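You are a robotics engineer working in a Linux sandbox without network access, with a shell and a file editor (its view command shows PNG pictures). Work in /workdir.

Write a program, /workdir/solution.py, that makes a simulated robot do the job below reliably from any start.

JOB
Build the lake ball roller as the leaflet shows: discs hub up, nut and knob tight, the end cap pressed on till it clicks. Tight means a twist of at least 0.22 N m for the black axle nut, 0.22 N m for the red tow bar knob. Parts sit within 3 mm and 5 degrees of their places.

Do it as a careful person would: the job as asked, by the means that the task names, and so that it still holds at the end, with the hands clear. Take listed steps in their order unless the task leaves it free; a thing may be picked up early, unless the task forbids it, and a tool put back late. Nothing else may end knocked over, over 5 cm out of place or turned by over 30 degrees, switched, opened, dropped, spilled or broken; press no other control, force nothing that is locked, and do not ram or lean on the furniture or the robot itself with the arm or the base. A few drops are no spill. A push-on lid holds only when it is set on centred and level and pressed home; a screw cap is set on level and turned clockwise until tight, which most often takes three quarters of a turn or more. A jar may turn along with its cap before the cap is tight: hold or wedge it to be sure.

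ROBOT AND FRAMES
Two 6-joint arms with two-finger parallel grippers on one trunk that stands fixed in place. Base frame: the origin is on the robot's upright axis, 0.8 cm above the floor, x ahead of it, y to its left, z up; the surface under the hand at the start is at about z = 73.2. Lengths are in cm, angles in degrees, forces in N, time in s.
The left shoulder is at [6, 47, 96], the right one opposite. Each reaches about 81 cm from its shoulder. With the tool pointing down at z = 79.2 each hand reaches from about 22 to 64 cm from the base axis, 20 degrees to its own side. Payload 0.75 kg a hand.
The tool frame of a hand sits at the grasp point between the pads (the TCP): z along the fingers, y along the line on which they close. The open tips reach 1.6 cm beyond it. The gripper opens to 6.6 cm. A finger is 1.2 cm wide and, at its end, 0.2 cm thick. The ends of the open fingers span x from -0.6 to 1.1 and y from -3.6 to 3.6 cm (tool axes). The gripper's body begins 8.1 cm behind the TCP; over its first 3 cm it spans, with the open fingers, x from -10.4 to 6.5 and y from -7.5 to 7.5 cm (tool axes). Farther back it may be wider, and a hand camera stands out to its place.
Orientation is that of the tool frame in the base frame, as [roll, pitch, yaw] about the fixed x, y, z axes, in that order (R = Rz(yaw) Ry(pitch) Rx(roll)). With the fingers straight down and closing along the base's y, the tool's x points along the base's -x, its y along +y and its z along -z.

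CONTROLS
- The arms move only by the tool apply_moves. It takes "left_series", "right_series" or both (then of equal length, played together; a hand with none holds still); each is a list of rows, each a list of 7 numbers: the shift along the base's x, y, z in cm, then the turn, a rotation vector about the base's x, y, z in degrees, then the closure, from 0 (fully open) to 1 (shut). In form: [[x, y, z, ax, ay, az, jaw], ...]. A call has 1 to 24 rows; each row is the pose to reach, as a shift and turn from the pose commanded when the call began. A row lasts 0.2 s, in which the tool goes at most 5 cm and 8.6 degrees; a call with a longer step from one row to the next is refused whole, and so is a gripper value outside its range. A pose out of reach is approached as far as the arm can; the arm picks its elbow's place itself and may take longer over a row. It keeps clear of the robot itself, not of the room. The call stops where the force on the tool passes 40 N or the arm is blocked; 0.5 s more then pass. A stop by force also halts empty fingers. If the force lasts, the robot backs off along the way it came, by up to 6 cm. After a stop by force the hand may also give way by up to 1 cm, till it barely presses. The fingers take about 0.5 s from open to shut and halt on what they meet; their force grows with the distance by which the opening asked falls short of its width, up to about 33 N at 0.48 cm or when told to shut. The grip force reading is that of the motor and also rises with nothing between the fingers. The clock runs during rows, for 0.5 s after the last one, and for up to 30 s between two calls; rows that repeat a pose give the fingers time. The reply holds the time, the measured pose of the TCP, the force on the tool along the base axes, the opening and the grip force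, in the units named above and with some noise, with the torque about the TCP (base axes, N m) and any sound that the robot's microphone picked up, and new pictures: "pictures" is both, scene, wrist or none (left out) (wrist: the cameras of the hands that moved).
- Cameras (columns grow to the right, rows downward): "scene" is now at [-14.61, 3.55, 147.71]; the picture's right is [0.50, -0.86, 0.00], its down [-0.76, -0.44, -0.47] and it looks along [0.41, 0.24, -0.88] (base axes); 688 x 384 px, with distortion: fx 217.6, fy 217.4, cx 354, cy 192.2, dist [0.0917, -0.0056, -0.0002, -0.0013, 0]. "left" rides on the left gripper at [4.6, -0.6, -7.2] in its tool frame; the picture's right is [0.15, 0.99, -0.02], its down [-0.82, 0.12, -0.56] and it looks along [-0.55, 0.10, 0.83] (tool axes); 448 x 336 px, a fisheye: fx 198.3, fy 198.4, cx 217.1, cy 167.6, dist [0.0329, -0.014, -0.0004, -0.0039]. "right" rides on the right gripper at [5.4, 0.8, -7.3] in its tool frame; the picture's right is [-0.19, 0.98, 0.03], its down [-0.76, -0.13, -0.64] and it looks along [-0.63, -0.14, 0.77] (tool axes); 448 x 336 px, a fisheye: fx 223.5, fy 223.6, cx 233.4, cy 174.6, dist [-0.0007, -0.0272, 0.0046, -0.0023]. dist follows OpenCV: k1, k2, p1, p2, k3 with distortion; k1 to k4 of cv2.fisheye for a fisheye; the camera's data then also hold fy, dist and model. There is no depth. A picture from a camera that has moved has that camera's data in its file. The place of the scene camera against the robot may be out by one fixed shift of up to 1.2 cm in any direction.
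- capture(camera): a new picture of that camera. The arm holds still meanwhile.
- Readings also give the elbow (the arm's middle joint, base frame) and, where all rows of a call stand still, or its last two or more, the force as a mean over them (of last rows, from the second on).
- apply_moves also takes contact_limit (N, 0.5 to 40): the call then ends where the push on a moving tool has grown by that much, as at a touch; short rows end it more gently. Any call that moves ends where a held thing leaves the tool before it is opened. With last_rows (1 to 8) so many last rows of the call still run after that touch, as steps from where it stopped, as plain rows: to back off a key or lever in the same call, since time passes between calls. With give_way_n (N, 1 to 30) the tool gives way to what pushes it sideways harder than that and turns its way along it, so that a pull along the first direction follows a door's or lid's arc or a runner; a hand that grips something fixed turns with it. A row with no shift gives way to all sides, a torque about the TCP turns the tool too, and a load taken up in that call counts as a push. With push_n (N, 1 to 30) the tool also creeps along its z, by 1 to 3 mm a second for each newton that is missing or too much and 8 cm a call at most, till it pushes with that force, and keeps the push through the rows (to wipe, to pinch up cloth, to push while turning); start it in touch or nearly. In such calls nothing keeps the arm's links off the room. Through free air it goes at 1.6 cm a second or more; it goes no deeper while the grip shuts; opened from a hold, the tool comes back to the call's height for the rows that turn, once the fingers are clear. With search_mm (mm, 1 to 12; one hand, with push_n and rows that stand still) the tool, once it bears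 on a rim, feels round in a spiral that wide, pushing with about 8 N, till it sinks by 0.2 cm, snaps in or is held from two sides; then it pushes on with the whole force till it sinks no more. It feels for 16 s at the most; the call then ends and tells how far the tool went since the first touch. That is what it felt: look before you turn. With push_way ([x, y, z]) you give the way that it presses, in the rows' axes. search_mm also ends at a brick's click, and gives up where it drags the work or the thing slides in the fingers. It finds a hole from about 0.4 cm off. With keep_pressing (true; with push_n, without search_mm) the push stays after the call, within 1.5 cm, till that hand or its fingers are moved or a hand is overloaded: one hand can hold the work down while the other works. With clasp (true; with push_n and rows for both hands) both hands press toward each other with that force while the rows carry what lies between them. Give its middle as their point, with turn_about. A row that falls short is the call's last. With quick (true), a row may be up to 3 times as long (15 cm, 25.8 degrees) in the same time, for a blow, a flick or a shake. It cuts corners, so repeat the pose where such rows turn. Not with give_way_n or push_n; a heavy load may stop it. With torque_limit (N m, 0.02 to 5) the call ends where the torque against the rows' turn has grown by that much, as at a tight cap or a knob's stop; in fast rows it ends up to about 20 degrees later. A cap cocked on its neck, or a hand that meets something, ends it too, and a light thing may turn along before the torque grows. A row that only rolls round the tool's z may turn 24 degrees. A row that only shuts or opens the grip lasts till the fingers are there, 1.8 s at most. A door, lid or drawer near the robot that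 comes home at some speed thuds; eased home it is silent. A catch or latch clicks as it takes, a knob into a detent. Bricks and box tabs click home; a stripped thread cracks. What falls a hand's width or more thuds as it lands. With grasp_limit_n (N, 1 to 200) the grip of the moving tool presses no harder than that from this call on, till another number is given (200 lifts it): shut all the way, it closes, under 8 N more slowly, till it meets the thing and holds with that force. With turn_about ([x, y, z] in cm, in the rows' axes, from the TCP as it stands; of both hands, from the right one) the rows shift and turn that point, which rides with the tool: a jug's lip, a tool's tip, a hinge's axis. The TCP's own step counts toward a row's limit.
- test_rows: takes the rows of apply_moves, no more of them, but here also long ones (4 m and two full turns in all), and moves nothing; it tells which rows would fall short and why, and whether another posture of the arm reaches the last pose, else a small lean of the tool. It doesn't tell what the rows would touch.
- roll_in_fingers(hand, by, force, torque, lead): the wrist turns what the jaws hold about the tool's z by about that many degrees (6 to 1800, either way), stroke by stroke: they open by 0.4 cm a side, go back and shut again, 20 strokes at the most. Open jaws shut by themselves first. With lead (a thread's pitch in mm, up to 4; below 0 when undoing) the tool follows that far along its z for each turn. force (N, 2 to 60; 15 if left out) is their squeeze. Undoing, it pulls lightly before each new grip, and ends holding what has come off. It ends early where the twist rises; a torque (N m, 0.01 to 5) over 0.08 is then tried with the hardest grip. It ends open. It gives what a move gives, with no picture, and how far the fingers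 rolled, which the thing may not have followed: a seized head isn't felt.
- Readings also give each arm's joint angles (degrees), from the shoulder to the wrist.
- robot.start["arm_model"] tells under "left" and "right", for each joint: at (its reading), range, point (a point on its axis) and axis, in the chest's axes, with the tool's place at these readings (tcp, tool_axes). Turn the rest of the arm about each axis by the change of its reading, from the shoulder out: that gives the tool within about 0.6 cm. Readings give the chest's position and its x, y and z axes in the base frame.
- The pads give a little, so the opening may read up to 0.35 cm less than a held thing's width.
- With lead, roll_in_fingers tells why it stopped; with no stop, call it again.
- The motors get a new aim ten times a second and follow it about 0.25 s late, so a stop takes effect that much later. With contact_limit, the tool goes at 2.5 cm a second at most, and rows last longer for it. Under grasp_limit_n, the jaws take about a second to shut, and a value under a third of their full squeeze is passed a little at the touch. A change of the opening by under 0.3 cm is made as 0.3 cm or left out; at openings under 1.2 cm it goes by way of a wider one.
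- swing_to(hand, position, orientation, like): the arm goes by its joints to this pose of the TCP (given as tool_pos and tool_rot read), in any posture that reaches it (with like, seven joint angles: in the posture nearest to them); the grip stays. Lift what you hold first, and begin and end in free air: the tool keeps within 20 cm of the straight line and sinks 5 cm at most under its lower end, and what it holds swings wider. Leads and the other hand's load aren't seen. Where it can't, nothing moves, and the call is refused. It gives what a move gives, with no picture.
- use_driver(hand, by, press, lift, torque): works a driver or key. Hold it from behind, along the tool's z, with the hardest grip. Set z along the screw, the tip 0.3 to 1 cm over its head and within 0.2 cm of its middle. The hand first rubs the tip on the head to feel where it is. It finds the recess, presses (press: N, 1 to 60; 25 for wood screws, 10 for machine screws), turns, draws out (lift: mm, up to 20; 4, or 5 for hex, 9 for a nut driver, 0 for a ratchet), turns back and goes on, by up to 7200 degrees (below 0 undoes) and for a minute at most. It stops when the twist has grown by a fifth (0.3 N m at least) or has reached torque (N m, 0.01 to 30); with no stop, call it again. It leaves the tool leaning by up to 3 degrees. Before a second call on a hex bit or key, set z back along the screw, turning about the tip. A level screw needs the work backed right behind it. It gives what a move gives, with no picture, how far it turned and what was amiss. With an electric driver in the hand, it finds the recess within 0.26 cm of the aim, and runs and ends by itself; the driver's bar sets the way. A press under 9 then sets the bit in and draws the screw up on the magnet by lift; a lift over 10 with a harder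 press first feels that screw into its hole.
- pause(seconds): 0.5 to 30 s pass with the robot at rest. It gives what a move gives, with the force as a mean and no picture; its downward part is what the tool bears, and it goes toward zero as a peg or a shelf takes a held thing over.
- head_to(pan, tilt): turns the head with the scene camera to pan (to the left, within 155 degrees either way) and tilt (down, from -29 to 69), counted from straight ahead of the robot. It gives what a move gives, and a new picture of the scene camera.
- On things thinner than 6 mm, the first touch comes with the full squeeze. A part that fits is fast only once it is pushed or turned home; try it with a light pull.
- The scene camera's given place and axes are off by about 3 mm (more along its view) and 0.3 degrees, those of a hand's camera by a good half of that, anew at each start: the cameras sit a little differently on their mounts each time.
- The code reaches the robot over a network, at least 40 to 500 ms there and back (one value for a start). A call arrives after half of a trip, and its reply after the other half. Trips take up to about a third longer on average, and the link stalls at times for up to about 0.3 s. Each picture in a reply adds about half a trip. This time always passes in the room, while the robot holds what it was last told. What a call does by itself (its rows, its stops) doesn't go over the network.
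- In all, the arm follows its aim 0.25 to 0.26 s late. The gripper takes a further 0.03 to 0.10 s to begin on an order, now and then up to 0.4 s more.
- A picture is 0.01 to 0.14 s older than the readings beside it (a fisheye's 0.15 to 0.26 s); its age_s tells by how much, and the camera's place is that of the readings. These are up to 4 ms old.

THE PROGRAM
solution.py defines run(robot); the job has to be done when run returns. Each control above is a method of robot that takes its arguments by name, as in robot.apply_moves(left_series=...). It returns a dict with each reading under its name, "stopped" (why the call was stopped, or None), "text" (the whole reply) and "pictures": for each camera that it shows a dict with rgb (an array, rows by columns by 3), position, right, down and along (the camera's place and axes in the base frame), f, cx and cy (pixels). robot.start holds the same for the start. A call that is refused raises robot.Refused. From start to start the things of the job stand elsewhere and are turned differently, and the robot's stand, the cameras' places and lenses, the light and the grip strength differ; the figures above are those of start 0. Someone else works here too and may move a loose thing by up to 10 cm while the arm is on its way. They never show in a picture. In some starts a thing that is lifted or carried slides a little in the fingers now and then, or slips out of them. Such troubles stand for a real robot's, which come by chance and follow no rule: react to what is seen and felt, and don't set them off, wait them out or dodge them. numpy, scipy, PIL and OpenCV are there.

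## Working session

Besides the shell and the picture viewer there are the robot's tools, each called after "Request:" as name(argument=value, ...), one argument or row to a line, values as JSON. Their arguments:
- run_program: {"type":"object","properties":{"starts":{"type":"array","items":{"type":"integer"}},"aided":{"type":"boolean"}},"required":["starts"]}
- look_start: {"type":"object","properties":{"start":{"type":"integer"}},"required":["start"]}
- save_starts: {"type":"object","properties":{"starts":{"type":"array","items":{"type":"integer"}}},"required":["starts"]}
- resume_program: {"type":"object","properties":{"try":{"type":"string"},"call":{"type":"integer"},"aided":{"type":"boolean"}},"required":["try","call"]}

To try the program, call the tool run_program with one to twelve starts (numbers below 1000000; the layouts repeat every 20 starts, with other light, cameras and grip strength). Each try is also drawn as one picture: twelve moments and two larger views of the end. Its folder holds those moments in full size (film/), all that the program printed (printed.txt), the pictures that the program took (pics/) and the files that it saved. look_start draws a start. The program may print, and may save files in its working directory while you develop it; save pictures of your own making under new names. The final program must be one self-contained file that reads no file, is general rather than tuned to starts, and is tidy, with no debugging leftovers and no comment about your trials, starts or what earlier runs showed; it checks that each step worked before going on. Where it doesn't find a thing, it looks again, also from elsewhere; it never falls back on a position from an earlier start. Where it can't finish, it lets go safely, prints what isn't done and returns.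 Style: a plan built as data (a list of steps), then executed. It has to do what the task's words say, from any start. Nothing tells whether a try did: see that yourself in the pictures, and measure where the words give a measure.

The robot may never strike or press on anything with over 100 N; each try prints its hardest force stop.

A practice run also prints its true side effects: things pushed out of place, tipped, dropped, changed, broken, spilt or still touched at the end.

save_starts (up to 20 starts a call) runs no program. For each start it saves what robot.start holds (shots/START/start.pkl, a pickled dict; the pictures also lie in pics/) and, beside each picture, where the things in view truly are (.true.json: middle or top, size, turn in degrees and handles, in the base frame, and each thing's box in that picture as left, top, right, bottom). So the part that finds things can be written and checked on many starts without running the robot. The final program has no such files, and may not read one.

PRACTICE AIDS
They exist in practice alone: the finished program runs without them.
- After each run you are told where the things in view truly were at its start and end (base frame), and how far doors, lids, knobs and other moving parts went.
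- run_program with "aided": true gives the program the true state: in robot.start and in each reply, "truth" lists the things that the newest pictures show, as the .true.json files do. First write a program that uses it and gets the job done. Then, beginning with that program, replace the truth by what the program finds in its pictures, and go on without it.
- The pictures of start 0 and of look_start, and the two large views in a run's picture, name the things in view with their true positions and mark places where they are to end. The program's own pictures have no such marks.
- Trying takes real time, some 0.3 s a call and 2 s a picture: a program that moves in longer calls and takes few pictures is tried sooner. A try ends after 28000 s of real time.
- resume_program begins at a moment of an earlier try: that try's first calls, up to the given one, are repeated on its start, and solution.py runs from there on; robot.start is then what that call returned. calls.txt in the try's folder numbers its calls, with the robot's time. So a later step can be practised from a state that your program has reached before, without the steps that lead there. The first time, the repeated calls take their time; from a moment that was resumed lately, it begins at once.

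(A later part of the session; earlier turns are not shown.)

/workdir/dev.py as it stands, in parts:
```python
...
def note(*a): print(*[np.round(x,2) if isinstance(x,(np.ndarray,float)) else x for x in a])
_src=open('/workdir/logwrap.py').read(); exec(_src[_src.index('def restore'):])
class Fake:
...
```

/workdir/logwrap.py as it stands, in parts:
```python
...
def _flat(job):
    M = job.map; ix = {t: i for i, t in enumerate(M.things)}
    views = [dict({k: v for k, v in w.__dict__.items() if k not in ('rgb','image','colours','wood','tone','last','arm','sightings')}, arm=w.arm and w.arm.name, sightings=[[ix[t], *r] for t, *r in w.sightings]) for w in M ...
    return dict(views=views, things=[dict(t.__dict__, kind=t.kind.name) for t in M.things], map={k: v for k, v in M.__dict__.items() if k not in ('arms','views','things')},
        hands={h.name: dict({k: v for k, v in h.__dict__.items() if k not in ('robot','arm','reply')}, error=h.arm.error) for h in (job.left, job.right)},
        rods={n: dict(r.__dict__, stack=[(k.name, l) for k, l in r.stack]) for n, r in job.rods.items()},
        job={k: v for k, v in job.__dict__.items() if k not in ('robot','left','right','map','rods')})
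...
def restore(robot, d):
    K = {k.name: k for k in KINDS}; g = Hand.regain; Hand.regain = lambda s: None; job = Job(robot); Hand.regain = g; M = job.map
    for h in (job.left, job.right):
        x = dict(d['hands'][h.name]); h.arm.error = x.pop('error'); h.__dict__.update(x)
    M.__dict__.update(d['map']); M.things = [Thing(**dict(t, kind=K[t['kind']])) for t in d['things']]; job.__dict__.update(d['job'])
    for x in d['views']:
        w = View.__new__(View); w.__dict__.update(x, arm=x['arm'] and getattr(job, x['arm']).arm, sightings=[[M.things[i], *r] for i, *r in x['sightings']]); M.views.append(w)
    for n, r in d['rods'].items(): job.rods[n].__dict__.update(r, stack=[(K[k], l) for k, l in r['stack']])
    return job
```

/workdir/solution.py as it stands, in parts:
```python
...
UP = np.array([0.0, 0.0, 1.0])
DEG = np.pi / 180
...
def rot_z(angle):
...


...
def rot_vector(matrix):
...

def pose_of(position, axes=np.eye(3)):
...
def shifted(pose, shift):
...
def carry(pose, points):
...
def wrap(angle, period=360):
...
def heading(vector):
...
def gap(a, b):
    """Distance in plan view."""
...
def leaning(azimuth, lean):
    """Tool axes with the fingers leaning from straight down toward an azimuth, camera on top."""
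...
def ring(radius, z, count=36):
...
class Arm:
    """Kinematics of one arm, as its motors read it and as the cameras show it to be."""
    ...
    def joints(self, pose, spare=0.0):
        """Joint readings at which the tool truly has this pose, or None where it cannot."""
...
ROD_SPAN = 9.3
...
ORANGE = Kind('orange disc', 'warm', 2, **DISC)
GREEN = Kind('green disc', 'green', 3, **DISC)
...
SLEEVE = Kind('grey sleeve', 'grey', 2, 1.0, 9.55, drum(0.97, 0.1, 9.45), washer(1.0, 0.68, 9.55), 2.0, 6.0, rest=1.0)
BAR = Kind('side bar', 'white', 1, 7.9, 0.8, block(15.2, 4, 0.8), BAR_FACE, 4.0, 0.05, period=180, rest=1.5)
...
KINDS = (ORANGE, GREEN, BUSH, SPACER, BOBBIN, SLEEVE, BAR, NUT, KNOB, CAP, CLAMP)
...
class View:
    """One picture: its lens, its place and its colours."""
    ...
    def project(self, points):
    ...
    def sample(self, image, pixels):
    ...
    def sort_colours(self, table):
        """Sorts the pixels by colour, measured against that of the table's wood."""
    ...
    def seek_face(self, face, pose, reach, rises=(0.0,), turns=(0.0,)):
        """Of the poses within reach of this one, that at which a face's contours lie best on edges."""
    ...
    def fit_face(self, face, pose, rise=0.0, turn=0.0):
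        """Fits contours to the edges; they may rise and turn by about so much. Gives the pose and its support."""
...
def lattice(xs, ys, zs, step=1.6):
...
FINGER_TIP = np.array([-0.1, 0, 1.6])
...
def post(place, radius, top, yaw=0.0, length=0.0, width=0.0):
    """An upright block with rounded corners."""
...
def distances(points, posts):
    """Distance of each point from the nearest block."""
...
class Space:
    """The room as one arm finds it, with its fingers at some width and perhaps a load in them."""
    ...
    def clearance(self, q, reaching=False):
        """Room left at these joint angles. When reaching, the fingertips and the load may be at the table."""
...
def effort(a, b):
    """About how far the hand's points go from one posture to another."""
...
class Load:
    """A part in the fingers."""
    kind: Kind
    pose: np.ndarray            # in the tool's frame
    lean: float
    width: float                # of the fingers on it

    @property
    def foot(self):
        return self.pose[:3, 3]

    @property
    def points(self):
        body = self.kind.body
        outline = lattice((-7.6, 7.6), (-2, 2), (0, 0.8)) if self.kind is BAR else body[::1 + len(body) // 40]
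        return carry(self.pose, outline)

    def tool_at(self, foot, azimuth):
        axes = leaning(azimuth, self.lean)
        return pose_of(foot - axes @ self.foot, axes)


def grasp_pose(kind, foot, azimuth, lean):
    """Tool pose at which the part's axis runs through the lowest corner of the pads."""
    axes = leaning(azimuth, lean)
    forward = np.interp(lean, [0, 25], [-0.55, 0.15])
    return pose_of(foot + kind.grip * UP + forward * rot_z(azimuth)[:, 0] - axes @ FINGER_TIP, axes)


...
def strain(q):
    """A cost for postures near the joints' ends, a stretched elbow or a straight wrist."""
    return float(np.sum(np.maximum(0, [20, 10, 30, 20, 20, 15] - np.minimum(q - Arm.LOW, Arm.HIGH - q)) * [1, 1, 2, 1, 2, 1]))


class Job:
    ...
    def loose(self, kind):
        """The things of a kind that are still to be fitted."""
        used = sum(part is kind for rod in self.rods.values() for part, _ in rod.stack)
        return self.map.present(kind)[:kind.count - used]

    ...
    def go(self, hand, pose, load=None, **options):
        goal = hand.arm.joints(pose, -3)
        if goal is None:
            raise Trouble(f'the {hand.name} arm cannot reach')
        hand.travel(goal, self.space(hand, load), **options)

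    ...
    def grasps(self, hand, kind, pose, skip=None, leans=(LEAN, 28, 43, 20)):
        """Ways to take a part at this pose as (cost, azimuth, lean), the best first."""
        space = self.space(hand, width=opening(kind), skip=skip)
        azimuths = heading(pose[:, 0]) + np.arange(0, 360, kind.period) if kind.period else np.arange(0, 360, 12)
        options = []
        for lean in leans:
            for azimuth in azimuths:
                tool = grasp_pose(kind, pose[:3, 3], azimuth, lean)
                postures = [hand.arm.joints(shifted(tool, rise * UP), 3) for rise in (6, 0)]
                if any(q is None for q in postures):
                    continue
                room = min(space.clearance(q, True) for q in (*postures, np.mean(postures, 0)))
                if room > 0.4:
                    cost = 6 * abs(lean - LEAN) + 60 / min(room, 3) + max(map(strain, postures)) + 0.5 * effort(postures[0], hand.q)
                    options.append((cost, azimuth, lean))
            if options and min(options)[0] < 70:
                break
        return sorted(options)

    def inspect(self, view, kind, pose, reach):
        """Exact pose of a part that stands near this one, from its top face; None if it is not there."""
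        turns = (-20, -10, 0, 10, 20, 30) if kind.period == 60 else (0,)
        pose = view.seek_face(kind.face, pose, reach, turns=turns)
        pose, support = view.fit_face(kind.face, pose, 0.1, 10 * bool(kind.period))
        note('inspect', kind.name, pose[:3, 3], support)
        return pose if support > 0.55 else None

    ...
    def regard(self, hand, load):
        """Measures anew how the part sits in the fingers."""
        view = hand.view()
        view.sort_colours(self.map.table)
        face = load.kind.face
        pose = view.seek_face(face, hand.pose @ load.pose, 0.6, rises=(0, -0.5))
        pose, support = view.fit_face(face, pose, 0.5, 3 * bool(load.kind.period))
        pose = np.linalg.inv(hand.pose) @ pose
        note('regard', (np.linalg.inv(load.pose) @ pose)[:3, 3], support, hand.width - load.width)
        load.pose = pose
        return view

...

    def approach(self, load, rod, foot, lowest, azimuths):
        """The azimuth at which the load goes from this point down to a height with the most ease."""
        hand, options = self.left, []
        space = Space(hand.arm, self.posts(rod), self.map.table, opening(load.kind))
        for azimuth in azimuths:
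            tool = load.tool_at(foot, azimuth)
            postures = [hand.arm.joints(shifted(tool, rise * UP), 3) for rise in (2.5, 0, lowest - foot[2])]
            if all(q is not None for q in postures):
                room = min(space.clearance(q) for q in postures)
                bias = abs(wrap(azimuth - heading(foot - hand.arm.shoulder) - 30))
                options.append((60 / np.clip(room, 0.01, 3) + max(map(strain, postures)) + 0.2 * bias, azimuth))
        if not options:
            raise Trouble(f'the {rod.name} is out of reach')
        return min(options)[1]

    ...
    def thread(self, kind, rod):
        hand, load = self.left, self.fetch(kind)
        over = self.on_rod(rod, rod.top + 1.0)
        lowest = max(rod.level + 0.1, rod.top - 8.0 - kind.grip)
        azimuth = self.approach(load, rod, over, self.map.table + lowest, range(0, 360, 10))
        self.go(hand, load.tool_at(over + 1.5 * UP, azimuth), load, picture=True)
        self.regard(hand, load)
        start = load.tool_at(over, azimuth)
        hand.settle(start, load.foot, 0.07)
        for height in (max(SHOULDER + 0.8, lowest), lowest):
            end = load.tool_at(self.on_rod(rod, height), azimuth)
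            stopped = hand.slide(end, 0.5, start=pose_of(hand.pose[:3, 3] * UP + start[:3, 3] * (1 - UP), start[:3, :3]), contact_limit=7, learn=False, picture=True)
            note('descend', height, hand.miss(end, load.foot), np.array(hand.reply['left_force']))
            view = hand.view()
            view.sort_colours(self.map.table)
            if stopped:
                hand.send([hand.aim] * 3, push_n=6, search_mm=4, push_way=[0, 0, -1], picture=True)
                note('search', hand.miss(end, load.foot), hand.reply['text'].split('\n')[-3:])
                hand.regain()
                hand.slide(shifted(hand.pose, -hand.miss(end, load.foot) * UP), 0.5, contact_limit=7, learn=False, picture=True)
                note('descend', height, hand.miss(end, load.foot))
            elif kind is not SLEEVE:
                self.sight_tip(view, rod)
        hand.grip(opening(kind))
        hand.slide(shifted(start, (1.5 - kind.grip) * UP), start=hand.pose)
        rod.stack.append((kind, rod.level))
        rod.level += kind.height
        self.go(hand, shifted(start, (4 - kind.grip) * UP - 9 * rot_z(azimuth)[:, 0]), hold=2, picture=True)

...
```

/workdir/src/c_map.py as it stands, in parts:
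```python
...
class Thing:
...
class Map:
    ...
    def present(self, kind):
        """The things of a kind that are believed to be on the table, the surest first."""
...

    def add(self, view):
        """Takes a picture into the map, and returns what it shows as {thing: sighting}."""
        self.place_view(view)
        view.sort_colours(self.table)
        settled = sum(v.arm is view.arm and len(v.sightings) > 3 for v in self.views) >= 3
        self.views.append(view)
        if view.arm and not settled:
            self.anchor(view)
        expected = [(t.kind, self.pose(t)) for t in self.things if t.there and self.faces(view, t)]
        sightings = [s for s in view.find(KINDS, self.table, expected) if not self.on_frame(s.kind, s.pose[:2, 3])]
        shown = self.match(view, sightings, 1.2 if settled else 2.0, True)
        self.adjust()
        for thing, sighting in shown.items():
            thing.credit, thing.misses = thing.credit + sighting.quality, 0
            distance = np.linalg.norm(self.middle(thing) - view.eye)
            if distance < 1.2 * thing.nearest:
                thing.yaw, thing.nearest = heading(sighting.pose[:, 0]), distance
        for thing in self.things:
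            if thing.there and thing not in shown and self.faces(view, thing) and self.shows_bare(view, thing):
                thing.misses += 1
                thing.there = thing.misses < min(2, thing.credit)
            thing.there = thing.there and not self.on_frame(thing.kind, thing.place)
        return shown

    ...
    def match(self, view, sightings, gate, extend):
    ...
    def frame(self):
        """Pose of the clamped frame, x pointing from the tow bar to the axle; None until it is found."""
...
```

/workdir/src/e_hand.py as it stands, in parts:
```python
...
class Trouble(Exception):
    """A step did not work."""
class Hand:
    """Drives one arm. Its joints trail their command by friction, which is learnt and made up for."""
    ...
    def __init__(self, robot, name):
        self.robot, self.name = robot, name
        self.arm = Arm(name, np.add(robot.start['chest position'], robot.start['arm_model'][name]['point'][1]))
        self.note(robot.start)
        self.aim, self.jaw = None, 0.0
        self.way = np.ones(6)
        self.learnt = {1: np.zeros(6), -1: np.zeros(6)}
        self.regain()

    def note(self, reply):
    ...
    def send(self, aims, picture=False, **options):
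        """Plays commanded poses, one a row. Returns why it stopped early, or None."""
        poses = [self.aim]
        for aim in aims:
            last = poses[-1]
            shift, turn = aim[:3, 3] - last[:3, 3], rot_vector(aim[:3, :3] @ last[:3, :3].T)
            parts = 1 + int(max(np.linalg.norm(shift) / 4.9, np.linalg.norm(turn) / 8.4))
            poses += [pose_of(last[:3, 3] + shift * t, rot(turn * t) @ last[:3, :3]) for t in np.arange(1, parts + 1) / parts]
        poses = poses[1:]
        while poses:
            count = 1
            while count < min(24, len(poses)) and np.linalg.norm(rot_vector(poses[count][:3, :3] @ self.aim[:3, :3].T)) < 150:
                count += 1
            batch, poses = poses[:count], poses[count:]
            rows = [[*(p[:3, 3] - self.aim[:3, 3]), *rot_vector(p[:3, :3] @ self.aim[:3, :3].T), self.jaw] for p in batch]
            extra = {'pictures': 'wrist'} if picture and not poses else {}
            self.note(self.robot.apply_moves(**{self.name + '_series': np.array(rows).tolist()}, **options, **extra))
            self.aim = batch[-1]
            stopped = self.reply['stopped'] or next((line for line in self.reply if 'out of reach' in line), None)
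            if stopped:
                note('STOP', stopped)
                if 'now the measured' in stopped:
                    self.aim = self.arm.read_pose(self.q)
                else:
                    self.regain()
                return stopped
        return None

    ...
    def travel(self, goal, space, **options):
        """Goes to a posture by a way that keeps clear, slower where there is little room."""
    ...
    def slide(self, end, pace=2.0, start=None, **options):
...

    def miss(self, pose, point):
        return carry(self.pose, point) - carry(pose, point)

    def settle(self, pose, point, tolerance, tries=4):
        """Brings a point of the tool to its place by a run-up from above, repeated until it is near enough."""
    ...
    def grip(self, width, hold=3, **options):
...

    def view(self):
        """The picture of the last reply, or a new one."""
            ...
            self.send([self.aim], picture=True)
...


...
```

```bash
cd /workdir && cat > src/f_job.py <<'E'

# ---------------------------------------------------------------------------------------------
# The bench: looking round, picking up and putting down
# ---------------------------------------------------------------------------------------------

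SHOULDER = 22.4                 # height at which the rods narrow to their threaded tips
LEAN = 35                       # at this lean the hand's camera looks down along a held part
PARKED = {'left': pose_of([18, 62, 112], leaning(220, 0)), 'right': pose_of([20, -52, 112], leaning(180, 0))}
OUTLOOKS = {                    # x, y, azimuth and lean of the survey's pictures
    'right': [(42, -26, 180, 0), (36, -8, 100, 25), (42, -30, 0, 30), (38, -18, -50, 20)],
    'left': [(42, 58, 180, 0), (42, 14, 180, 0), (34, 2, -100, 20), (42, 28, -55, 30), (44, 50, -30, 30),
             (40, 64, 60, 30), (42, 36, 30, 30), (38, 14, 0, 25)],
}
ROBOT = [post((-10, 0), 0, 84.0, 0, 57, 140), post((-10, 0), 0, 92, 0, 48, 130)]


@dataclass(eq=False)
class Rod:
    name: str
    along: float                # its place on the frame
    top: float
    level: float = 0.8          # height of what is stacked on it
    stack: list = field(default_factory=list)
    offset: np.ndarray = field(default_factory=lambda: np.zeros(3))


@dataclass
class Load:
    """A part in the fingers."""
    kind: Kind
    pose: np.ndarray            # in the tool's frame
    width: float                # of the fingers on it

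    @classmethod
    def usual(cls, kind, lean=LEAN):
        return cls(kind, np.linalg.inv(grasp_pose(kind, np.zeros(3), 0, lean)), kind.span)

    @property
    def foot(self):
        return self.pose[:3, 3]

    @property
    def lean(self):
        """The tool's lean at which the part is upright."""
        return np.arctan2(self.pose[0, 2], -self.pose[2, 2]) / DEG

    @property
    def points(self):
        body = self.kind.body
        outline = lattice((-7.6, 7.6), (-2, 2), (0, 0.8)) if self.kind is BAR else body[::1 + len(body) // 40]
        return carry(self.pose, outline)

    def tool_at(self, foot, azimuth):
        axes = leaning(azimuth, self.lean)
        return pose_of(foot - axes @ self.foot, axes)


def grasp_pose(kind, foot, azimuth, lean):
    """Tool pose at which the part's axis runs through the lowest corner of the pads."""
    axes = leaning(azimuth, lean)
    forward = np.interp(lean, [0, 25], [-0.55, 0.15])
    return pose_of(foot + kind.grip * UP + forward * rot_z(azimuth)[:, 0] - axes @ FINGER_TIP, axes)


def opening(kind):
    return min(Hand.OPEN, kind.span + 2.2)


def strain(q):
    """A cost for postures near the joints' ends, a stretched elbow or a straight wrist."""
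    return float(np.sum(np.maximum(0, [20, 10, 30, 20, 20, 15] - np.minimum(q - Arm.LOW, Arm.HIGH - q)) * [1, 1, 2, 1, 2, 1]))


def blocks(kind, place, foot, yaw):
    if kind is BAR:
        return [post(place, 0, foot + kind.height, yaw, 15.2, 4)]
    if kind in (ORANGE, GREEN):
        return [post(place, kind.radius, foot + 0.4), post(place, kind.span / 2, foot + kind.height)]
    return [post(place, kind.radius, foot + kind.height)]


class Bench:
    def __init__(self, robot):
        self.robot = robot
        self.left, self.right = Hand(robot, 'left'), Hand(robot, 'right')
        self.map = Map([self.left.arm, self.right.arm])
        self.rods = {'axle': Rod('axle', 2.88, 26.6), 'tow bar': Rod('tow bar', 2.88 - ROD_SPAN, 25.1)}
        self.frame, self.fixtures = None, []

    def on_rod(self, rod, height):
        return carry(self.frame, [rod.along, 0, 0]) * (1 - UP) + (self.map.table + height) * UP + rod.offset

    def loose(self, kind):
        """The things of a kind that are still to be fitted."""
        used = sum(part is kind for rod in self.rods.values() for part, _ in rod.stack)
        used += sum(hand.load is not None and hand.load.kind is kind for hand in (self.left, self.right))
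        return self.map.present(kind)[:max(kind.count - used, 0)]

    def work_posts(self, skip=None):
        """The frame and what is on it. Of the rod to be skipped, only the wide and the low parts."""
        table, yaw = self.map.table, heading(self.frame[:, 0])
        posts = [post(self.frame[:, 3], 0, table + 2, yaw, 27, 3)]
        for rod in self.rods.values():
            if rod is not skip:
                posts.append(post(self.on_rod(rod, 0), 0.5, table + rod.top))
            for kind, level in rod.stack:
                place = self.on_rod(rod, 0) - (kind is BAR) * self.frame[:3, 0] * ROD_SPAN / 2
                if rod is not skip or level < rod.level - 3 or kind.radius > 5:
                    posts += blocks(kind, place, table + level, yaw)
        return posts

    def posts(self, skip=None):
        if self.frame is None:
            return ROBOT + [post((60, 20), 0, self.map.table + 28, 0, 44, 110)]
        posts = ROBOT + self.fixtures + self.work_posts(skip)
        for kind in KINDS[:-1]:
            loose = self.loose(kind)
            for thing in self.map.present(kind):
                if thing is not skip and (thing in loose or thing.credit > 0.8):
                    posts += blocks(kind, thing.place, self.map.table + thing.rest, thing.yaw)
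        return posts

    def go(self, hand, pose, **options):
        goal, load = hand.arm.joints(pose, -3), hand.load
        if goal is None:
            raise Trouble(f'the {hand.name} arm cannot reach')
        width, points = (load.width, load.points) if load else (hand.OPEN, ())
        hand.travel(goal, Space(hand.arm, self.posts(), self.map.table, width, points), **options)

    def park(self, hand):
        if np.linalg.norm(hand.pose[:3, 3] - PARKED[hand.name][:3, 3]) > 4:
            self.go(hand, PARKED[hand.name])

    def take_in(self, view):
        self.map.add(view, [] if self.frame is None else self.work_posts()[1:])
        return view

    def look(self, hand, pose):
        self.go(hand, pose, hold=2, picture=True)
        return self.take_in(hand.view())

    def look_round(self, enough=lambda: False):
        """Pictures from the head and from both hands, all over the table or until there are enough."""
        for hand in (self.left, self.right):
            self.park(hand)
        scene = self.take_in(View(self.robot.head_to(pan=18, tilt=52)['pictures']['scene']))
        for hand in (self.right, self.left):
            for x, y, azimuth, lean in OUTLOOKS[hand.name]:
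                if not enough():
                    self.look(hand, pose_of([x, y, 110], leaning(azimuth, lean)))
            self.park(self.right)
        return scene

    def survey(self):
        scene = self.look_round()
        if self.map.frame() is None:
            raise Trouble('the frame is not found')
        self.frame = self.map.frame()
        self.fixtures = self.backdrop(scene) + self.stands()
        note('fixtures', np.array(self.fixtures)[:, [0, 1, 4, 5]])

    def backdrop(self, scene):
        """The leaflet and the walls: wide, light areas that hide the table's wood behind the frame."""
        xs, ys = np.arange(self.frame[0, 3] + 9, 110), np.arange(-40.0, 128)
        pixels = scene.project(np.stack(np.meshgrid(xs, ys, [self.map.table]), -1)[:, :, 0])
        hidden = scene.sample(~scene.wood & ~scene.colours['black'][-1], pixels) > 0.5
        hidden = cv2.morphologyEx(cv2.morphologyEx(hidden.astype('u1'), cv2.MORPH_CLOSE, np.ones((3, 3))), cv2.MORPH_OPEN, np.ones((15, 15)))
        return [post((xs[band.any(0).argmax()] + 20, y + 3.5), 0, self.map.table + 29, 0, 40, 8)
                for y, band in zip(ys[::8], np.split(hidden, len(ys) // 8)) if band.any()]

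    def stands(self):
        """The wooden stands, which stay when their parts have gone."""
        sleeves, table = [t.place for t in self.loose(SLEEVE)], self.map.table
        posts = [post(t.place, 0, table + BAR.rest - 0.6, t.yaw, 12, 8) for t in self.loose(BAR)]
        if len(sleeves) == 2:
            middle, way = np.mean(sleeves, 0), sleeves[1] - sleeves[0]
            posts += [post(middle, 0, table + 1, heading(way), 12, 7), post(middle, 0.6, table + 4.5, heading(way), 6, 3)]
        return posts

    def grasps(self, hand, kind, pose, skip=None, leans=(LEAN, 28, 43, 20)):
        """Ways to take a part at this pose as (cost, azimuth, lean), the best first."""
        space = Space(hand.arm, self.posts(skip), self.map.table, opening(kind))
        azimuths = heading(pose[:, 0]) + np.arange(0, 360, kind.period) if kind.period else np.arange(0, 360, 12)
        options = []
        for lean in leans:
            for azimuth in azimuths:
                tool = grasp_pose(kind, pose[:3, 3], azimuth, lean)
                postures = [hand.arm.joints(shifted(tool, rise * UP), 3) for rise in (6, 0)]
                if any(q is None for q in postures):
                    continue
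                room = min(space.clearance(q, True) for q in (*postures, np.mean(postures, 0)))
                if room > 0.4:
                    cost = 6 * abs(lean - LEAN) + 60 / min(room, 3) + max(map(strain, postures)) + 0.2 * effort(postures[0], hand.q)
                    options.append((cost, azimuth, lean))
            if options and min(options)[0] < 70:
                break
        return sorted(options)

    def inspect(self, view, kind, pose, reach):
        """Exact pose of a part that stands near this one, from its top face; None if it is not there."""
        turns = (-20, -10, 0, 10, 20, 30) if kind.period == 60 else (0,)
        pose = view.seek_face(kind.face, pose, reach, turns=turns)
        pose, support = view.fit_face(kind.face, pose, 0.1, 10 * bool(kind.period))
        note('inspect', kind.name, pose[:3, 3], support)
        return pose if support > 0.55 else None

    def pick(self, hand, thing):
        """Takes a thing from the table, if it is still to be had there."""
        kind = thing.kind
        hand.jaw = 1 - opening(kind) / hand.OPEN
        for _ in range(3):
            planned = self.map.pose(thing)
            options = self.grasps(hand, kind, planned, thing)
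            if not options:
                return
            _, azimuth, lean = options[0]
            note('pick', hand.name, kind.name, thing.place, np.array(options[0]))
            view = self.look(hand, shifted(grasp_pose(kind, planned[:3, 3], azimuth, lean), 6 * UP))
            seen = self.inspect(view, kind, self.map.pose(thing), 1.0) if thing.there else None
            if seen is None:
                thing.there = False
                return
            twist = wrap(heading(seen[:, 0]) - azimuth, kind.period) if kind.period else 0
            thing.yaw = heading(seen[:, 0])
            if abs(twist) < 15:
                break
        foot = np.r_[seen[:2, 3], self.map.table + thing.rest]
        tool = grasp_pose(kind, foot, azimuth + twist, lean)
        hand.slide(tool)
        miss = hand.miss(tool, FINGER_TIP)
        note('down', miss)
        if np.linalg.norm(miss) < 0.8:
            if np.hypot(*miss[:2]) > 0.25 or abs(miss[2]) > 0.2:
                hand.settle(tool, FINGER_TIP, 0.15, 3)
            hand.grip(0, picture=True)
            note('grip', hand.width)
        if not -0.5 < hand.width - kind.span < 0.3:
            hand.grip(opening(kind))
            hand.slide(shifted(hand.pose, 6 * UP))
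            raise Trouble(f'the fingers missed the {kind.name}')
        thing.there = False
        view = hand.view()
        view.sort_colours(self.map.table)
        taken = self.inspect(view, kind, pose_of(foot, seen[:3, :3]), 0.8)
        hand.load = Load(kind, np.linalg.inv(hand.pose) @ (seen if taken is None else taken), hand.width)
        hand.slide(shifted(hand.pose, 6 * UP))

    def regard(self, hand):
        """Measures anew how the part sits in the fingers."""
        view, load = hand.view(), hand.load
        view.sort_colours(self.map.table)
        face = load.kind.face
        pose = view.seek_face(face, hand.pose @ load.pose, 0.6, rises=(0, -0.5))
        pose, support = view.fit_face(face, pose, 0.5, 3 * bool(load.kind.period))
        pose = np.linalg.inv(hand.pose) @ pose
        note('regard', (np.linalg.inv(load.pose) @ pose)[:3, 3], support, hand.width - load.width)
        load.pose = pose
        return view

    def free_spots(self, kind):
        """Clear places on the table that both hands reach, the best first."""
        posts = [p[:-1] + [1e3] for p in self.posts()]
        spots = np.array([[x, y, self.map.table] for x in np.arange(23, 56, 1.5) for y in np.arange(-20, 20, 1.5)])
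        room = distances(spots, posts) - kind.radius
        reach = np.max([np.hypot(*(spots - hand.arm.shoulder)[:, :2].T) for hand in (self.left, self.right)], 0)
        for i in np.argsort(np.maximum(reach, 58) - 3 * np.minimum(room, 5))[:30]:
            if room[i] > 1.2 and self.grasps(self.left, kind, pose_of(spots[i])):
                yield spots[i]

    def put_down(self, hand):
        """Sets the load down where the left hand reaches it."""
        load = hand.load
        for spot in self.free_spots(load.kind):
            options = self.grasps(hand, load.kind, pose_of(spot), leans=[load.lean])
            if options:
                break
        else:
            raise Trouble(f'there is no room for the {load.kind.name}')
        self.go(hand, load.tool_at(spot + 5 * UP, options[0][1]), picture=True)
        self.regard(hand)
        hand.slide(load.tool_at(spot - 0.1 * UP, options[0][1]), 1.5, learn=False)
        placed = hand.pose @ load.pose
        note('put', spot, placed[:3, 3], rot_vector(placed[:3, :3] @ rot_z(-heading(placed[:, 0]))))
        hand.release(opening(load.kind))
        self.map.things.append(Thing(load.kind, placed[:2, 3], heading(placed[:, 0]), 0.0, credit=3))
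        hand.slide(shifted(hand.pose, 6 * UP))

    def fetch(self, kind):
        """Gets a part of this kind into the left hand; the right one passes on what lies too far off."""
        axle = self.on_rod(self.rods['axle'], 0)
        for _ in range(6):
            if self.left.load:
                return self.left.load
            things = sorted(self.loose(kind), key=lambda t: gap(t.place, axle))
            if not things:
                self.look_round(lambda: self.loose(kind))
                continue
            ways = [(options[0][0] + 90 * (hand is self.right) + 40 * i, hand.name, i)
                    for i, thing in enumerate(things) for hand in (self.left, self.right)
                    for options in [self.grasps(hand, kind, self.map.pose(thing), thing)] if options]
            if not ways:
                raise Trouble(f'the {kind.name} is out of reach')
            _, name, i = min(ways)
            if name == 'left':
                self.pick(self.left, things[i])
            else:
                self.park(self.left)
                self.pick(self.right, things[i])
                if self.right.load:
                    self.put_down(self.right)
                self.park(self.right)
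        raise Trouble(f'no {kind.name} is found')


# ---------------------------------------------------------------------------------------------
# Fitting the parts
# ---------------------------------------------------------------------------------------------

class Job(Bench):
    def approach(self, load, rod, foot, lowest, azimuths=range(0, 360, 10)):
        """The azimuth at which the load goes from this point down to a height with the most ease."""
        hand, options = self.left, []
        space = Space(hand.arm, self.posts(rod), self.map.table, opening(load.kind))
        for azimuth in azimuths:
            tool = load.tool_at(foot, azimuth)
            postures = [hand.arm.joints(shifted(tool, rise * UP), 3) for rise in (2.5, 0, self.map.table + lowest - foot[2])]
            if all(q is not None for q in postures):
                room = min(space.clearance(q) for q in postures)
                bias = abs(wrap(azimuth - heading(foot - hand.arm.shoulder) - 30))
                options.append((60 / np.clip(room, 0.01, 3) + max(map(strain, postures)) + 0.2 * bias, azimuth, room))
        if not options:
            raise Trouble(f'the {rod.name} is out of reach')
        note('approach', np.array(min(options)))
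        return min(options)[1]

    def sight_tip(self, view, rod, reach):
        """Corrects the place of a rod by a picture of its tip."""
        guess, face = pose_of(self.on_rod(rod, rod.top)), (ring(0.3, 0),)
        pose, support = view.fit_face(face, view.seek_face(face, guess, reach), 0.02)
        note('tip', rod.name, pose[:3, 3] - guess[:3, 3], support)
        if support > 0.7:
            rod.offset = rod.offset + (pose[:3, 3] - guess[:3, 3]) * (1 - UP)
        return support > 0.7

    def sight(self, pose, rods):
        self.go(self.left, pose, hold=2, picture=True)
        view = self.left.view()
        view.sort_colours(self.map.table)
        return [self.sight_tip(view, rod, 0.5) for rod in rods]

    def work_past(self, line, azimuth, ledge, play):
        """Brings the load past a ledge on which it may catch; line gives the point for a height."""
        hand, load = self.left, self.left.load
        for attempt, turn in enumerate((None, None, 0, 120, 240, 60, 180, 300)):
            aside = np.zeros(3) if turn is None else play * rot_z(turn)[:, 0]
            above, below = (load.tool_at(line(ledge + rise) + aside, azimuth) for rise in (0.35, -1.1))
            if attempt or np.hypot(*hand.miss(above, load.foot)[:2]) > 0.5 * play:
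                hand.settle(above, load.foot, 0.45 * play)
            hand.sink(below, 0.4)
            miss = hand.miss(below, load.foot)
            note('past', ledge, miss, np.array(hand.reply['left_force']))
            if np.hypot(*miss[:2]) > 0.6:
                break
            if miss[2] < 0.55:
                return
        raise Trouble(f'the {load.kind.name} does not go on')

    def thread(self, kind, rod):
        hand = self.left
        over = self.on_rod(rod, rod.top + 2.5)
        lowest = max(rod.level, rod.top - 7.5 - kind.grip)
        if not rod.stack and not hand.load:
            usual = Load.usual(kind)
            self.sight(usual.tool_at(over - kind.grip * UP, self.approach(usual, rod, over, lowest)), [rod])
        load = self.fetch(kind)
        azimuth = self.approach(load, rod, over, lowest)
        self.go(hand, load.tool_at(over, azimuth), picture=True)
        self.regard(hand)

        def line(height):
            return self.on_rod(rod, height)

        hand.slide(load.tool_at(line(rod.top + 0.5), azimuth), 0.8)
        self.work_past(line, azimuth, rod.top, 0.3)
        hand.sink(load.tool_at(line(SHOULDER + 0.5), azimuth), 0.6, picture=True)
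        view = self.regard(hand)
        if SHOULDER + 0.5 + kind.height < rod.top:
            self.sight_tip(view, rod, 0.3)
        self.work_past(line, azimuth, SHOULDER, 0.14)
        hand.sink(load.tool_at(line(lowest), azimuth), 1.0)
        hand.release(opening(kind))
        rod.stack.append((kind, rod.level))
        rod.level += kind.height
        clear = load.tool_at(line(rod.top + 2 - kind.grip), azimuth)
        hand.slide(clear, hold=2, picture=True)
        view = hand.view()
        view.sort_colours(self.map.table)
        self.sight_tip(view, rod, 0.3)
        self.go(hand, shifted(clear, 2 * UP - 9 * rot_z(azimuth)[:, 0]), hold=2, picture=True)

    def bridge(self, kind, rod):
        hand, tow = self.left, self.rods['tow bar']

        def line(height):
            return (self.on_rod(rod, height) + self.on_rod(tow, height)) / 2

        def across():
            return heading(self.on_rod(rod, 0) - self.on_rod(tow, 0))

        over, usual = line(rod.top + 2.5), Load.usual(kind)
        azimuth = self.approach(usual, rod, over, rod.level, across() + np.array([0, 180]))
        if not hand.load:
            hand.jaw = 0
            self.sight(usual.tool_at(over, azimuth), [rod, tow])
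        load = self.fetch(kind)
        self.go(hand, load.tool_at(over, azimuth), picture=True)
        self.regard(hand)
        azimuth += wrap(across() - heading((load.tool_at(over, azimuth) @ load.pose)[:, 0]), 180)
        hand.slide(load.tool_at(line(rod.top + 0.5), azimuth), 0.8, picture=True)
        for ledge in (rod.top, tow.top):
            self.work_past(line, azimuth, ledge, 0.13)
            hand.view()
        hand.sink(load.tool_at(line(rod.level - 0.2), azimuth), 0.6, picture=True)
        note('bar down', hand.miss(load.tool_at(line(rod.level), azimuth), load.foot))
        hand.release(opening(kind))
        rod.stack.append((kind, rod.level))
        rod.level = tow.level = rod.level + kind.height
        hand.slide(load.tool_at(over, azimuth), hold=2, picture=True)
E
python3 - <<'E'
p='/workdir/src/e_hand.py'; s=open(p).read()
s=s.replace("self.aim, self.jaw = None, 0.0","self.aim, self.jaw, self.load = None, 0.0, None")
s=s.replace('''    def miss(self''','''    def sink(self, end, pace, **options):
        """Goes down to a pose along the vertical through it, and stops at a hard touch."""
        start = shifted(end, (self.pose[2, 3] - end[2, 3]) * UP)
        return self.slide(end, pace, start, learn=False, contact_limit=20, **options)

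    def miss(self''')
s=s.replace('''    def view(self):''','''    def release(self, width):
        self.load = None
        self.grip(width)

    def view(self):''')
open(p,'w').write(s)
p='/workdir/src/c_map.py'; s=open(p).read()
s=s.replace('''    def add(self, view):
        """Takes a picture into the map, and returns what it shows as {thing: sighting}."""''','''    def add(self, view, work=()):
        """Takes a picture into the map, but for what is seen within the blocks of the work."""''')
s=s.replace('''        shown = self.match(view, sightings, 1.2''','''        if work:
            sightings = [s for s in sightings if distances(np.linspace(carry(s.pose, s.kind.middle), view.eye, 60), work).min() > 0]
        shown = self.match(view, sightings, 1.2''')
open(p,'w').write(s)
p='/workdir/logwrap.py'; s=open(p).read()
s=s.replace("if k not in ('robot','arm','reply')}, error=h.arm.error)","if k not in ('robot','arm','reply')}, error=h.arm.error, load=h.load and dict(h.load.__dict__, kind=h.load.kind.name))")
s=s.replace("h.__dict__.update(x)\n","h.__dict__.update(x); h.load = x.get('load') and Load(**dict(x['load'], kind=K[x['load']['kind']]))\n")
open(p,'w').write(s)
E
cat > build.sh <<'E'
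cat /workdir/src/[a-g]_*.py /workdir/logwrap.py > /workdir/solution.py
E
sh build.sh; python3 -c "import solution"
```

```text
(no output)
```

Request:
run_program(
  starts=[0,4,7,12],
  aided=true,
)

```text
start 0: the program ran to its end; ended at 771 s after 256 calls; force stops 0; side effects: lr sleeve is still touched; picture: runs/012_start0/film.png
truly, at the start (base frame, cm): white bush middle [32.1, 7.5, 73.8], turned -108.0 degrees; orange disc middle [60.6, 11.9, 74.0], turned -178.0 degrees; black spacer middle [46.5, 15.7, 74.5], turned 45.0 degrees; green disc middle [42.6, 46.4, 74.0], turned 113.0 degrees; black spacer middle [32.2, -23.7, 74.5], turned -16.0 degrees; green disc middle [67.6, 66.0, 74.0], turned -74.0 degrees; black spacer middle [47.9, 28.0, 74.5], turned -131.0 degrees; green disc middle [47.9, 66.4, 74.0], turned 120.0 degrees; black spacer middle [60.9, -7.1, 74.5], turned 88.0 degrees; orange disc middle [59.9, 49.7, 74.0], turned -176.0 degrees; white bush middle [41.2, -8.2, 73.8], turned -14.0 degrees; grey sleeve middle [48.2, -1.9, 79.0], turned -124.0 degrees; yellow rope bobbin middle [40.3, -13.4, 74.4], turned -43.0 degrees; grey sleeve middle [47.2, -7.4, 79.0], turned 139.0 degrees; side bar middle [38.9, 19.6, 75.2], turned -66.0 degrees; black axle nut middle [32.1, 2.7, 74.2], turned 33.0 degrees
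truly, at the end (base frame, cm): orange disc middle [54.5, 29.6, 76.0], turned 180.0 degrees; green disc middle [54.6, 29.6, 80.3], turned 52.0 degrees; green disc middle [54.5, 29.7, 89.0], turned -107.0 degrees; black spacer middle [54.5, 29.5, 82.5], turned -134.0 degrees; green disc middle [54.5, 29.5, 84.6], turned 47.0 degrees; orange disc middle [54.5, 29.6, 93.3], turned -117.0 degrees; white bush middle [54.5, 29.6, 94.8], turned 21.0 degrees; grey sleeve middle [53.8, 20.6, 100.4], turned -18.0 degrees; yellow rope bobbin middle [40.3, -13.4, 74.4], turned -43.0 degrees; grey sleeve middle [47.1, -7.3, 79.0], turned 139.0 degrees; side bar middle [38.9, 19.6, 75.2], turned -66.0 degrees; black axle nut middle [32.1, 2.7, 74.2], turned 33.0 degrees; red tow bar knob middle [45.9, 4.2, 74.2], turned 57.0 degrees; blue end cap middle [28.0, 2.4, 74.0], turned -4.0 degrees; bar rest middle [37.5, 22.1, 74.0], turned -107.0 degrees; peg block middle [48.3, -5.0, 74.8], turned -86.0 degrees
Traceback (most recent call last):
  File "solution.py", line 1430, in run
    try: _run(_Spy(robot))
         ~~~~^^^^^^^^^^^^^
  File "solution.py", line 1409, in run
    getattr(job, action)(kind, job.rods[rod])
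    ~~~~~~~~~~~~~~~~~~~~^^^^^^^^^^^^^^^^^^^^^
  File "solution.py", line 1352, in thread
    self.work_past(line, azimuth, SHOULDER, 0.14)
    ~~~~~~~~~~~~~~^^^^^^^^^^^^^^^^^^^^^^^^^^^^^^^
  File "solution.py", line 1329, in work_past
    raise Trouble(f'the {load.kind.name} does not go on')
<run_path>.Trouble: the grey sleeve does not go on

start 4: the program ran to its end; ended at 443 s after 148 calls; force stops 0; side effects: none; picture: runs/012_start4/film.png
truly, at the start (base frame, cm): white bush middle [41.8, -27.6, 74.9], turned -149.0 degrees; orange disc middle [51.3, 67.9, 75.1], turned 13.0 degrees; black spacer middle [55.0, -12.7, 75.6], turned 82.0 degrees; green disc middle [69.2, 61.6, 75.1], turned -103.0 degrees; black spacer middle [51.5, 31.5, 75.6], turned -93.0 degrees; green disc middle [54.8, 41.6, 75.1], turned 171.0 degrees; black spacer middle [57.6, 2.4, 75.6], turned -9.0 degrees; green disc middle [71.0, -17.4, 75.1], turned -55.0 degrees; black spacer middle [39.4, 9.8, 75.6], turned 118.0 degrees; orange disc middle [70.7, 37.5, 75.1], turned 159.0 degrees; white bush middle [51.3, 14.0, 74.9], turned 14.0 degrees; grey sleeve middle [48.9, -2.7, 80.1], turned 160.0 degrees; yellow rope bobbin middle [40.3, -7.4, 75.5], turned 136.0 degrees; grey sleeve middle [46.6, -10.1, 80.1], turned -47.0 degrees; side bar middle [44.5, 26.3, 76.3], turned 82.0 degrees; black axle nut middle [51.8, -32.4, 75.3], turned -162.0 degrees
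truly, at the end (base frame, cm): white bush middle [41.8, -27.6, 74.9], turned -149.0 degrees; orange disc middle [51.3, 67.9, 75.1], turned 13.0 degrees; black spacer middle [55.0, -12.7, 75.6], turned 82.0 degrees; green disc middle [60.6, 24.0, 85.8], turned -153.0 degrees; green disc middle [60.6, 24.0, 81.4], turned -110.0 degrees; black spacer middle [60.5, 24.0, 87.9], turned 38.0 degrees; green disc middle [71.0, -17.4, 75.1], turned -55.0 degrees; orange disc middle [60.7, 24.0, 77.1], turned 145.0 degrees; grey sleeve middle [48.9, -2.7, 80.1], turned 160.0 degrees; yellow rope bobbin middle [40.3, -7.4, 75.5], turned 136.0 degrees; grey sleeve middle [46.6, -10.1, 80.1], turned -47.0 degrees; side bar middle [44.5, 26.3, 76.3], turned 82.0 degrees; black axle nut middle [51.8, -32.4, 75.3], turned -162.0 degrees; red tow bar knob middle [41.6, -18.1, 75.3], turned 41.0 degrees; blue end cap middle [36.1, -10.7, 75.1], turned 31.0 degrees; bar rest middle [43.5, 25.5, 75.1], turned -96.0 degrees
Traceback (most recent call last):
  File "solution.py", line 1430, in run
    try: _run(_Spy(robot))
         ~~~~^^^^^^^^^^^^^
  File "solution.py", line 1409, in run
    getattr(job, action)(kind, job.rods[rod])
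    ~~~~~~~~~~~~~~~~~~~~^^^^^^^^^^^^^^^^^^^^^
  File "solution.py", line 1338, in thread
    load = self.fetch(kind)
  File "solution.py", line 1265, in fetch
    raise Trouble(f'the {kind.name} is out of reach')
<run_path>.Trouble: the green disc is out of reach

start 7: the program ran to its end; ended at 497 s after 160 calls; force stops 0; side effects: none; picture: runs/012_start7/film.png
truly, at the start (base frame, cm): white bush middle [29.8, 7.5, 75.1], turned 20.0 degrees; orange disc middle [55.0, 74.3, 75.4], turned -85.0 degrees; black spacer middle [65.7, -6.8, 75.9], turned 68.0 degrees; green disc middle [51.7, 57.3, 75.4], turned -173.0 degrees; black spacer middle [37.1, -1.3, 75.9], turned -2.0 degrees; green disc middle [52.9, 14.1, 75.4], turned 21.0 degrees; black spacer middle [25.5, 17.4, 75.9], turned 103.0 degrees; green disc middle [37.0, 78.8, 75.4], turned -92.0 degrees; black spacer middle [55.8, 28.9, 75.9], turned 85.0 degrees; orange disc middle [36.5, 58.1, 75.4], turned 3.0 degrees; white bush middle [36.9, -6.8, 75.1], turned -100.0 degrees; grey sleeve middle [44.6, -0.1, 80.3], turned 13.0 degrees; yellow rope bobbin middle [33.5, 21.7, 75.7], turned 95.0 degrees; grey sleeve middle [45.8, -5.8, 80.3], turned 171.0 degrees; side bar middle [30.4, 38.6, 76.5], turned -147.0 degrees; black axle nut middle [27.2, -14.3, 75.6], turned -145.0 degrees
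truly, at the end (base frame, cm): orange disc middle [55.0, 74.3, 75.4], turned -85.0 degrees; black spacer middle [65.7, -6.8, 75.9], turned 68.0 degrees; green disc middle [47.9, 38.7, 81.7], turned 77.0 degrees; green disc middle [48.0, 38.7, 86.0], turned 19.0 degrees; green disc middle [47.9, 38.7, 90.4], turned 170.0 degrees; orange disc middle [47.9, 38.7, 77.4], turned -86.0 degrees; white bush middle [36.9, -6.8, 75.1], turned -100.0 degrees; grey sleeve middle [44.6, -0.1, 80.3], turned 13.0 degrees; yellow rope bobbin middle [33.5, 21.7, 75.7], turned 95.0 degrees; grey sleeve middle [45.8, -5.8, 80.3], turned 171.0 degrees; side bar middle [30.4, 38.6, 76.5], turned -147.0 degrees; black axle nut middle [27.2, -14.3, 75.6], turned -145.0 degrees; red tow bar knob middle [40.5, 5.8, 75.6], turned -34.0 degrees; blue end cap middle [33.0, 27.7, 75.3], turned 170.0 degrees; bar rest middle [29.2, 39.3, 75.3], turned -112.0 degrees
Traceback (most recent call last):
  File "solution.py", line 1430, in run
    try: _run(_Spy(robot))
         ~~~~^^^^^^^^^^^^^
  File "solution.py", line 1409, in run
    getattr(job, action)(kind, job.rods[rod])
    ~~~~~~~~~~~~~~~~~~~~^^^^^^^^^^^^^^^^^^^^^
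  File "solution.py", line 1338, in thread
    load = self.fetch(kind)
  File "solution.py", line 1265, in fetch
    raise Trouble(f'the {kind.name} is out of reach')
<run_path>.Trouble: the black spacer is out of reach

start 12: the program ran to its end; ended at 432 s after 129 calls; force stops 0; side effects: none; picture: runs/012_start12/film.png
truly, at the start (base frame, cm): white bush middle [42.1, -5.4, 73.7], turned 145.0 degrees; orange disc middle [28.8, 41.3, 73.9], turned 123.0 degrees; black spacer middle [30.6, 4.1, 74.4], turned 109.0 degrees; green disc middle [55.5, 9.8, 73.9], turned -118.0 degrees; black spacer middle [48.8, -20.0, 74.4], turned 144.0 degrees; green disc middle [39.9, 59.6, 73.9], turned -136.0 degrees; black spacer middle [52.1, -9.5, 74.4], turned 116.0 degrees; green disc middle [25.5, 55.3, 73.9], turned -60.0 degrees; black spacer middle [28.2, -18.5, 74.4], turned 166.0 degrees; orange disc middle [52.7, 44.1, 73.9], turned -154.0 degrees; white bush middle [26.5, -4.4, 73.7], turned 73.0 degrees; grey sleeve middle [33.8, -7.0, 78.9], turned -169.0 degrees; yellow rope bobbin middle [38.0, 18.9, 74.3], turned -175.0 degrees; grey sleeve middle [36.8, -10.9, 78.9], turned 4.0 degrees; side bar middle [31.4, 15.4, 75.1], turned 89.0 degrees; black axle nut middle [36.7, -19.8, 74.1], turned -170.0 degrees
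truly, at the end (base frame, cm): orange disc middle [28.8, 41.3, 73.9], turned 123.0 degrees; black spacer middle [30.6, 4.1, 74.4], turned 109.0 degrees; green disc middle [55.5, 9.8, 73.9], turned -118.0 degrees; black spacer middle [43.6, -18.9, 74.4], turned 142.0 degrees; green disc middle [44.0, 24.0, 80.3], turned 128.0 degrees; green disc middle [25.5, 55.3, 73.9], turned -60.0 degrees; black spacer middle [28.2, -18.5, 74.4], turned 166.0 degrees; orange disc middle [44.0, 23.9, 75.9], turned 115.0 degrees; white bush middle [26.5, -4.4, 73.7], turned 73.0 degrees; grey sleeve middle [33.8, -7.0, 78.9], turned -169.0 degrees; yellow rope bobbin middle [38.0, 18.9, 74.3], turned -175.0 degrees; grey sleeve middle [36.8, -10.9, 78.9], turned 4.0 degrees; side bar middle [31.4, 15.4, 75.1], turned 89.0 degrees; black axle nut middle [36.7, -19.8, 74.1], turned -170.0 degrees; red tow bar knob middle [41.2, -31.6, 74.1], turned -105.0 degrees; blue end cap middle [52.0, 28.2, 73.9], turned 42.0 degrees
Traceback (most recent call last):
  File "solution.py", line 1430, in run
    try: _run(_Spy(robot))
         ~~~~^^^^^^^^^^^^^
  File "solution.py", line 1409, in run
    getattr(job, action)(kind, job.rods[rod])
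    ~~~~~~~~~~~~~~~~~~~~^^^^^^^^^^^^^^^^^^^^^
  File "solution.py", line 1338, in thread
    load = self.fetch(kind)
  File "solution.py", line 1271, in fetch
    self.pick(self.right, things[i])
    ~~~~~~~~~^^^^^^^^^^^^^^^^^^^^^^^
  File "solution.py", line 1203, in pick
    raise Trouble(f'the fingers missed the {kind.name}')
<run_path>.Trouble: the fingers missed the black spacer
```

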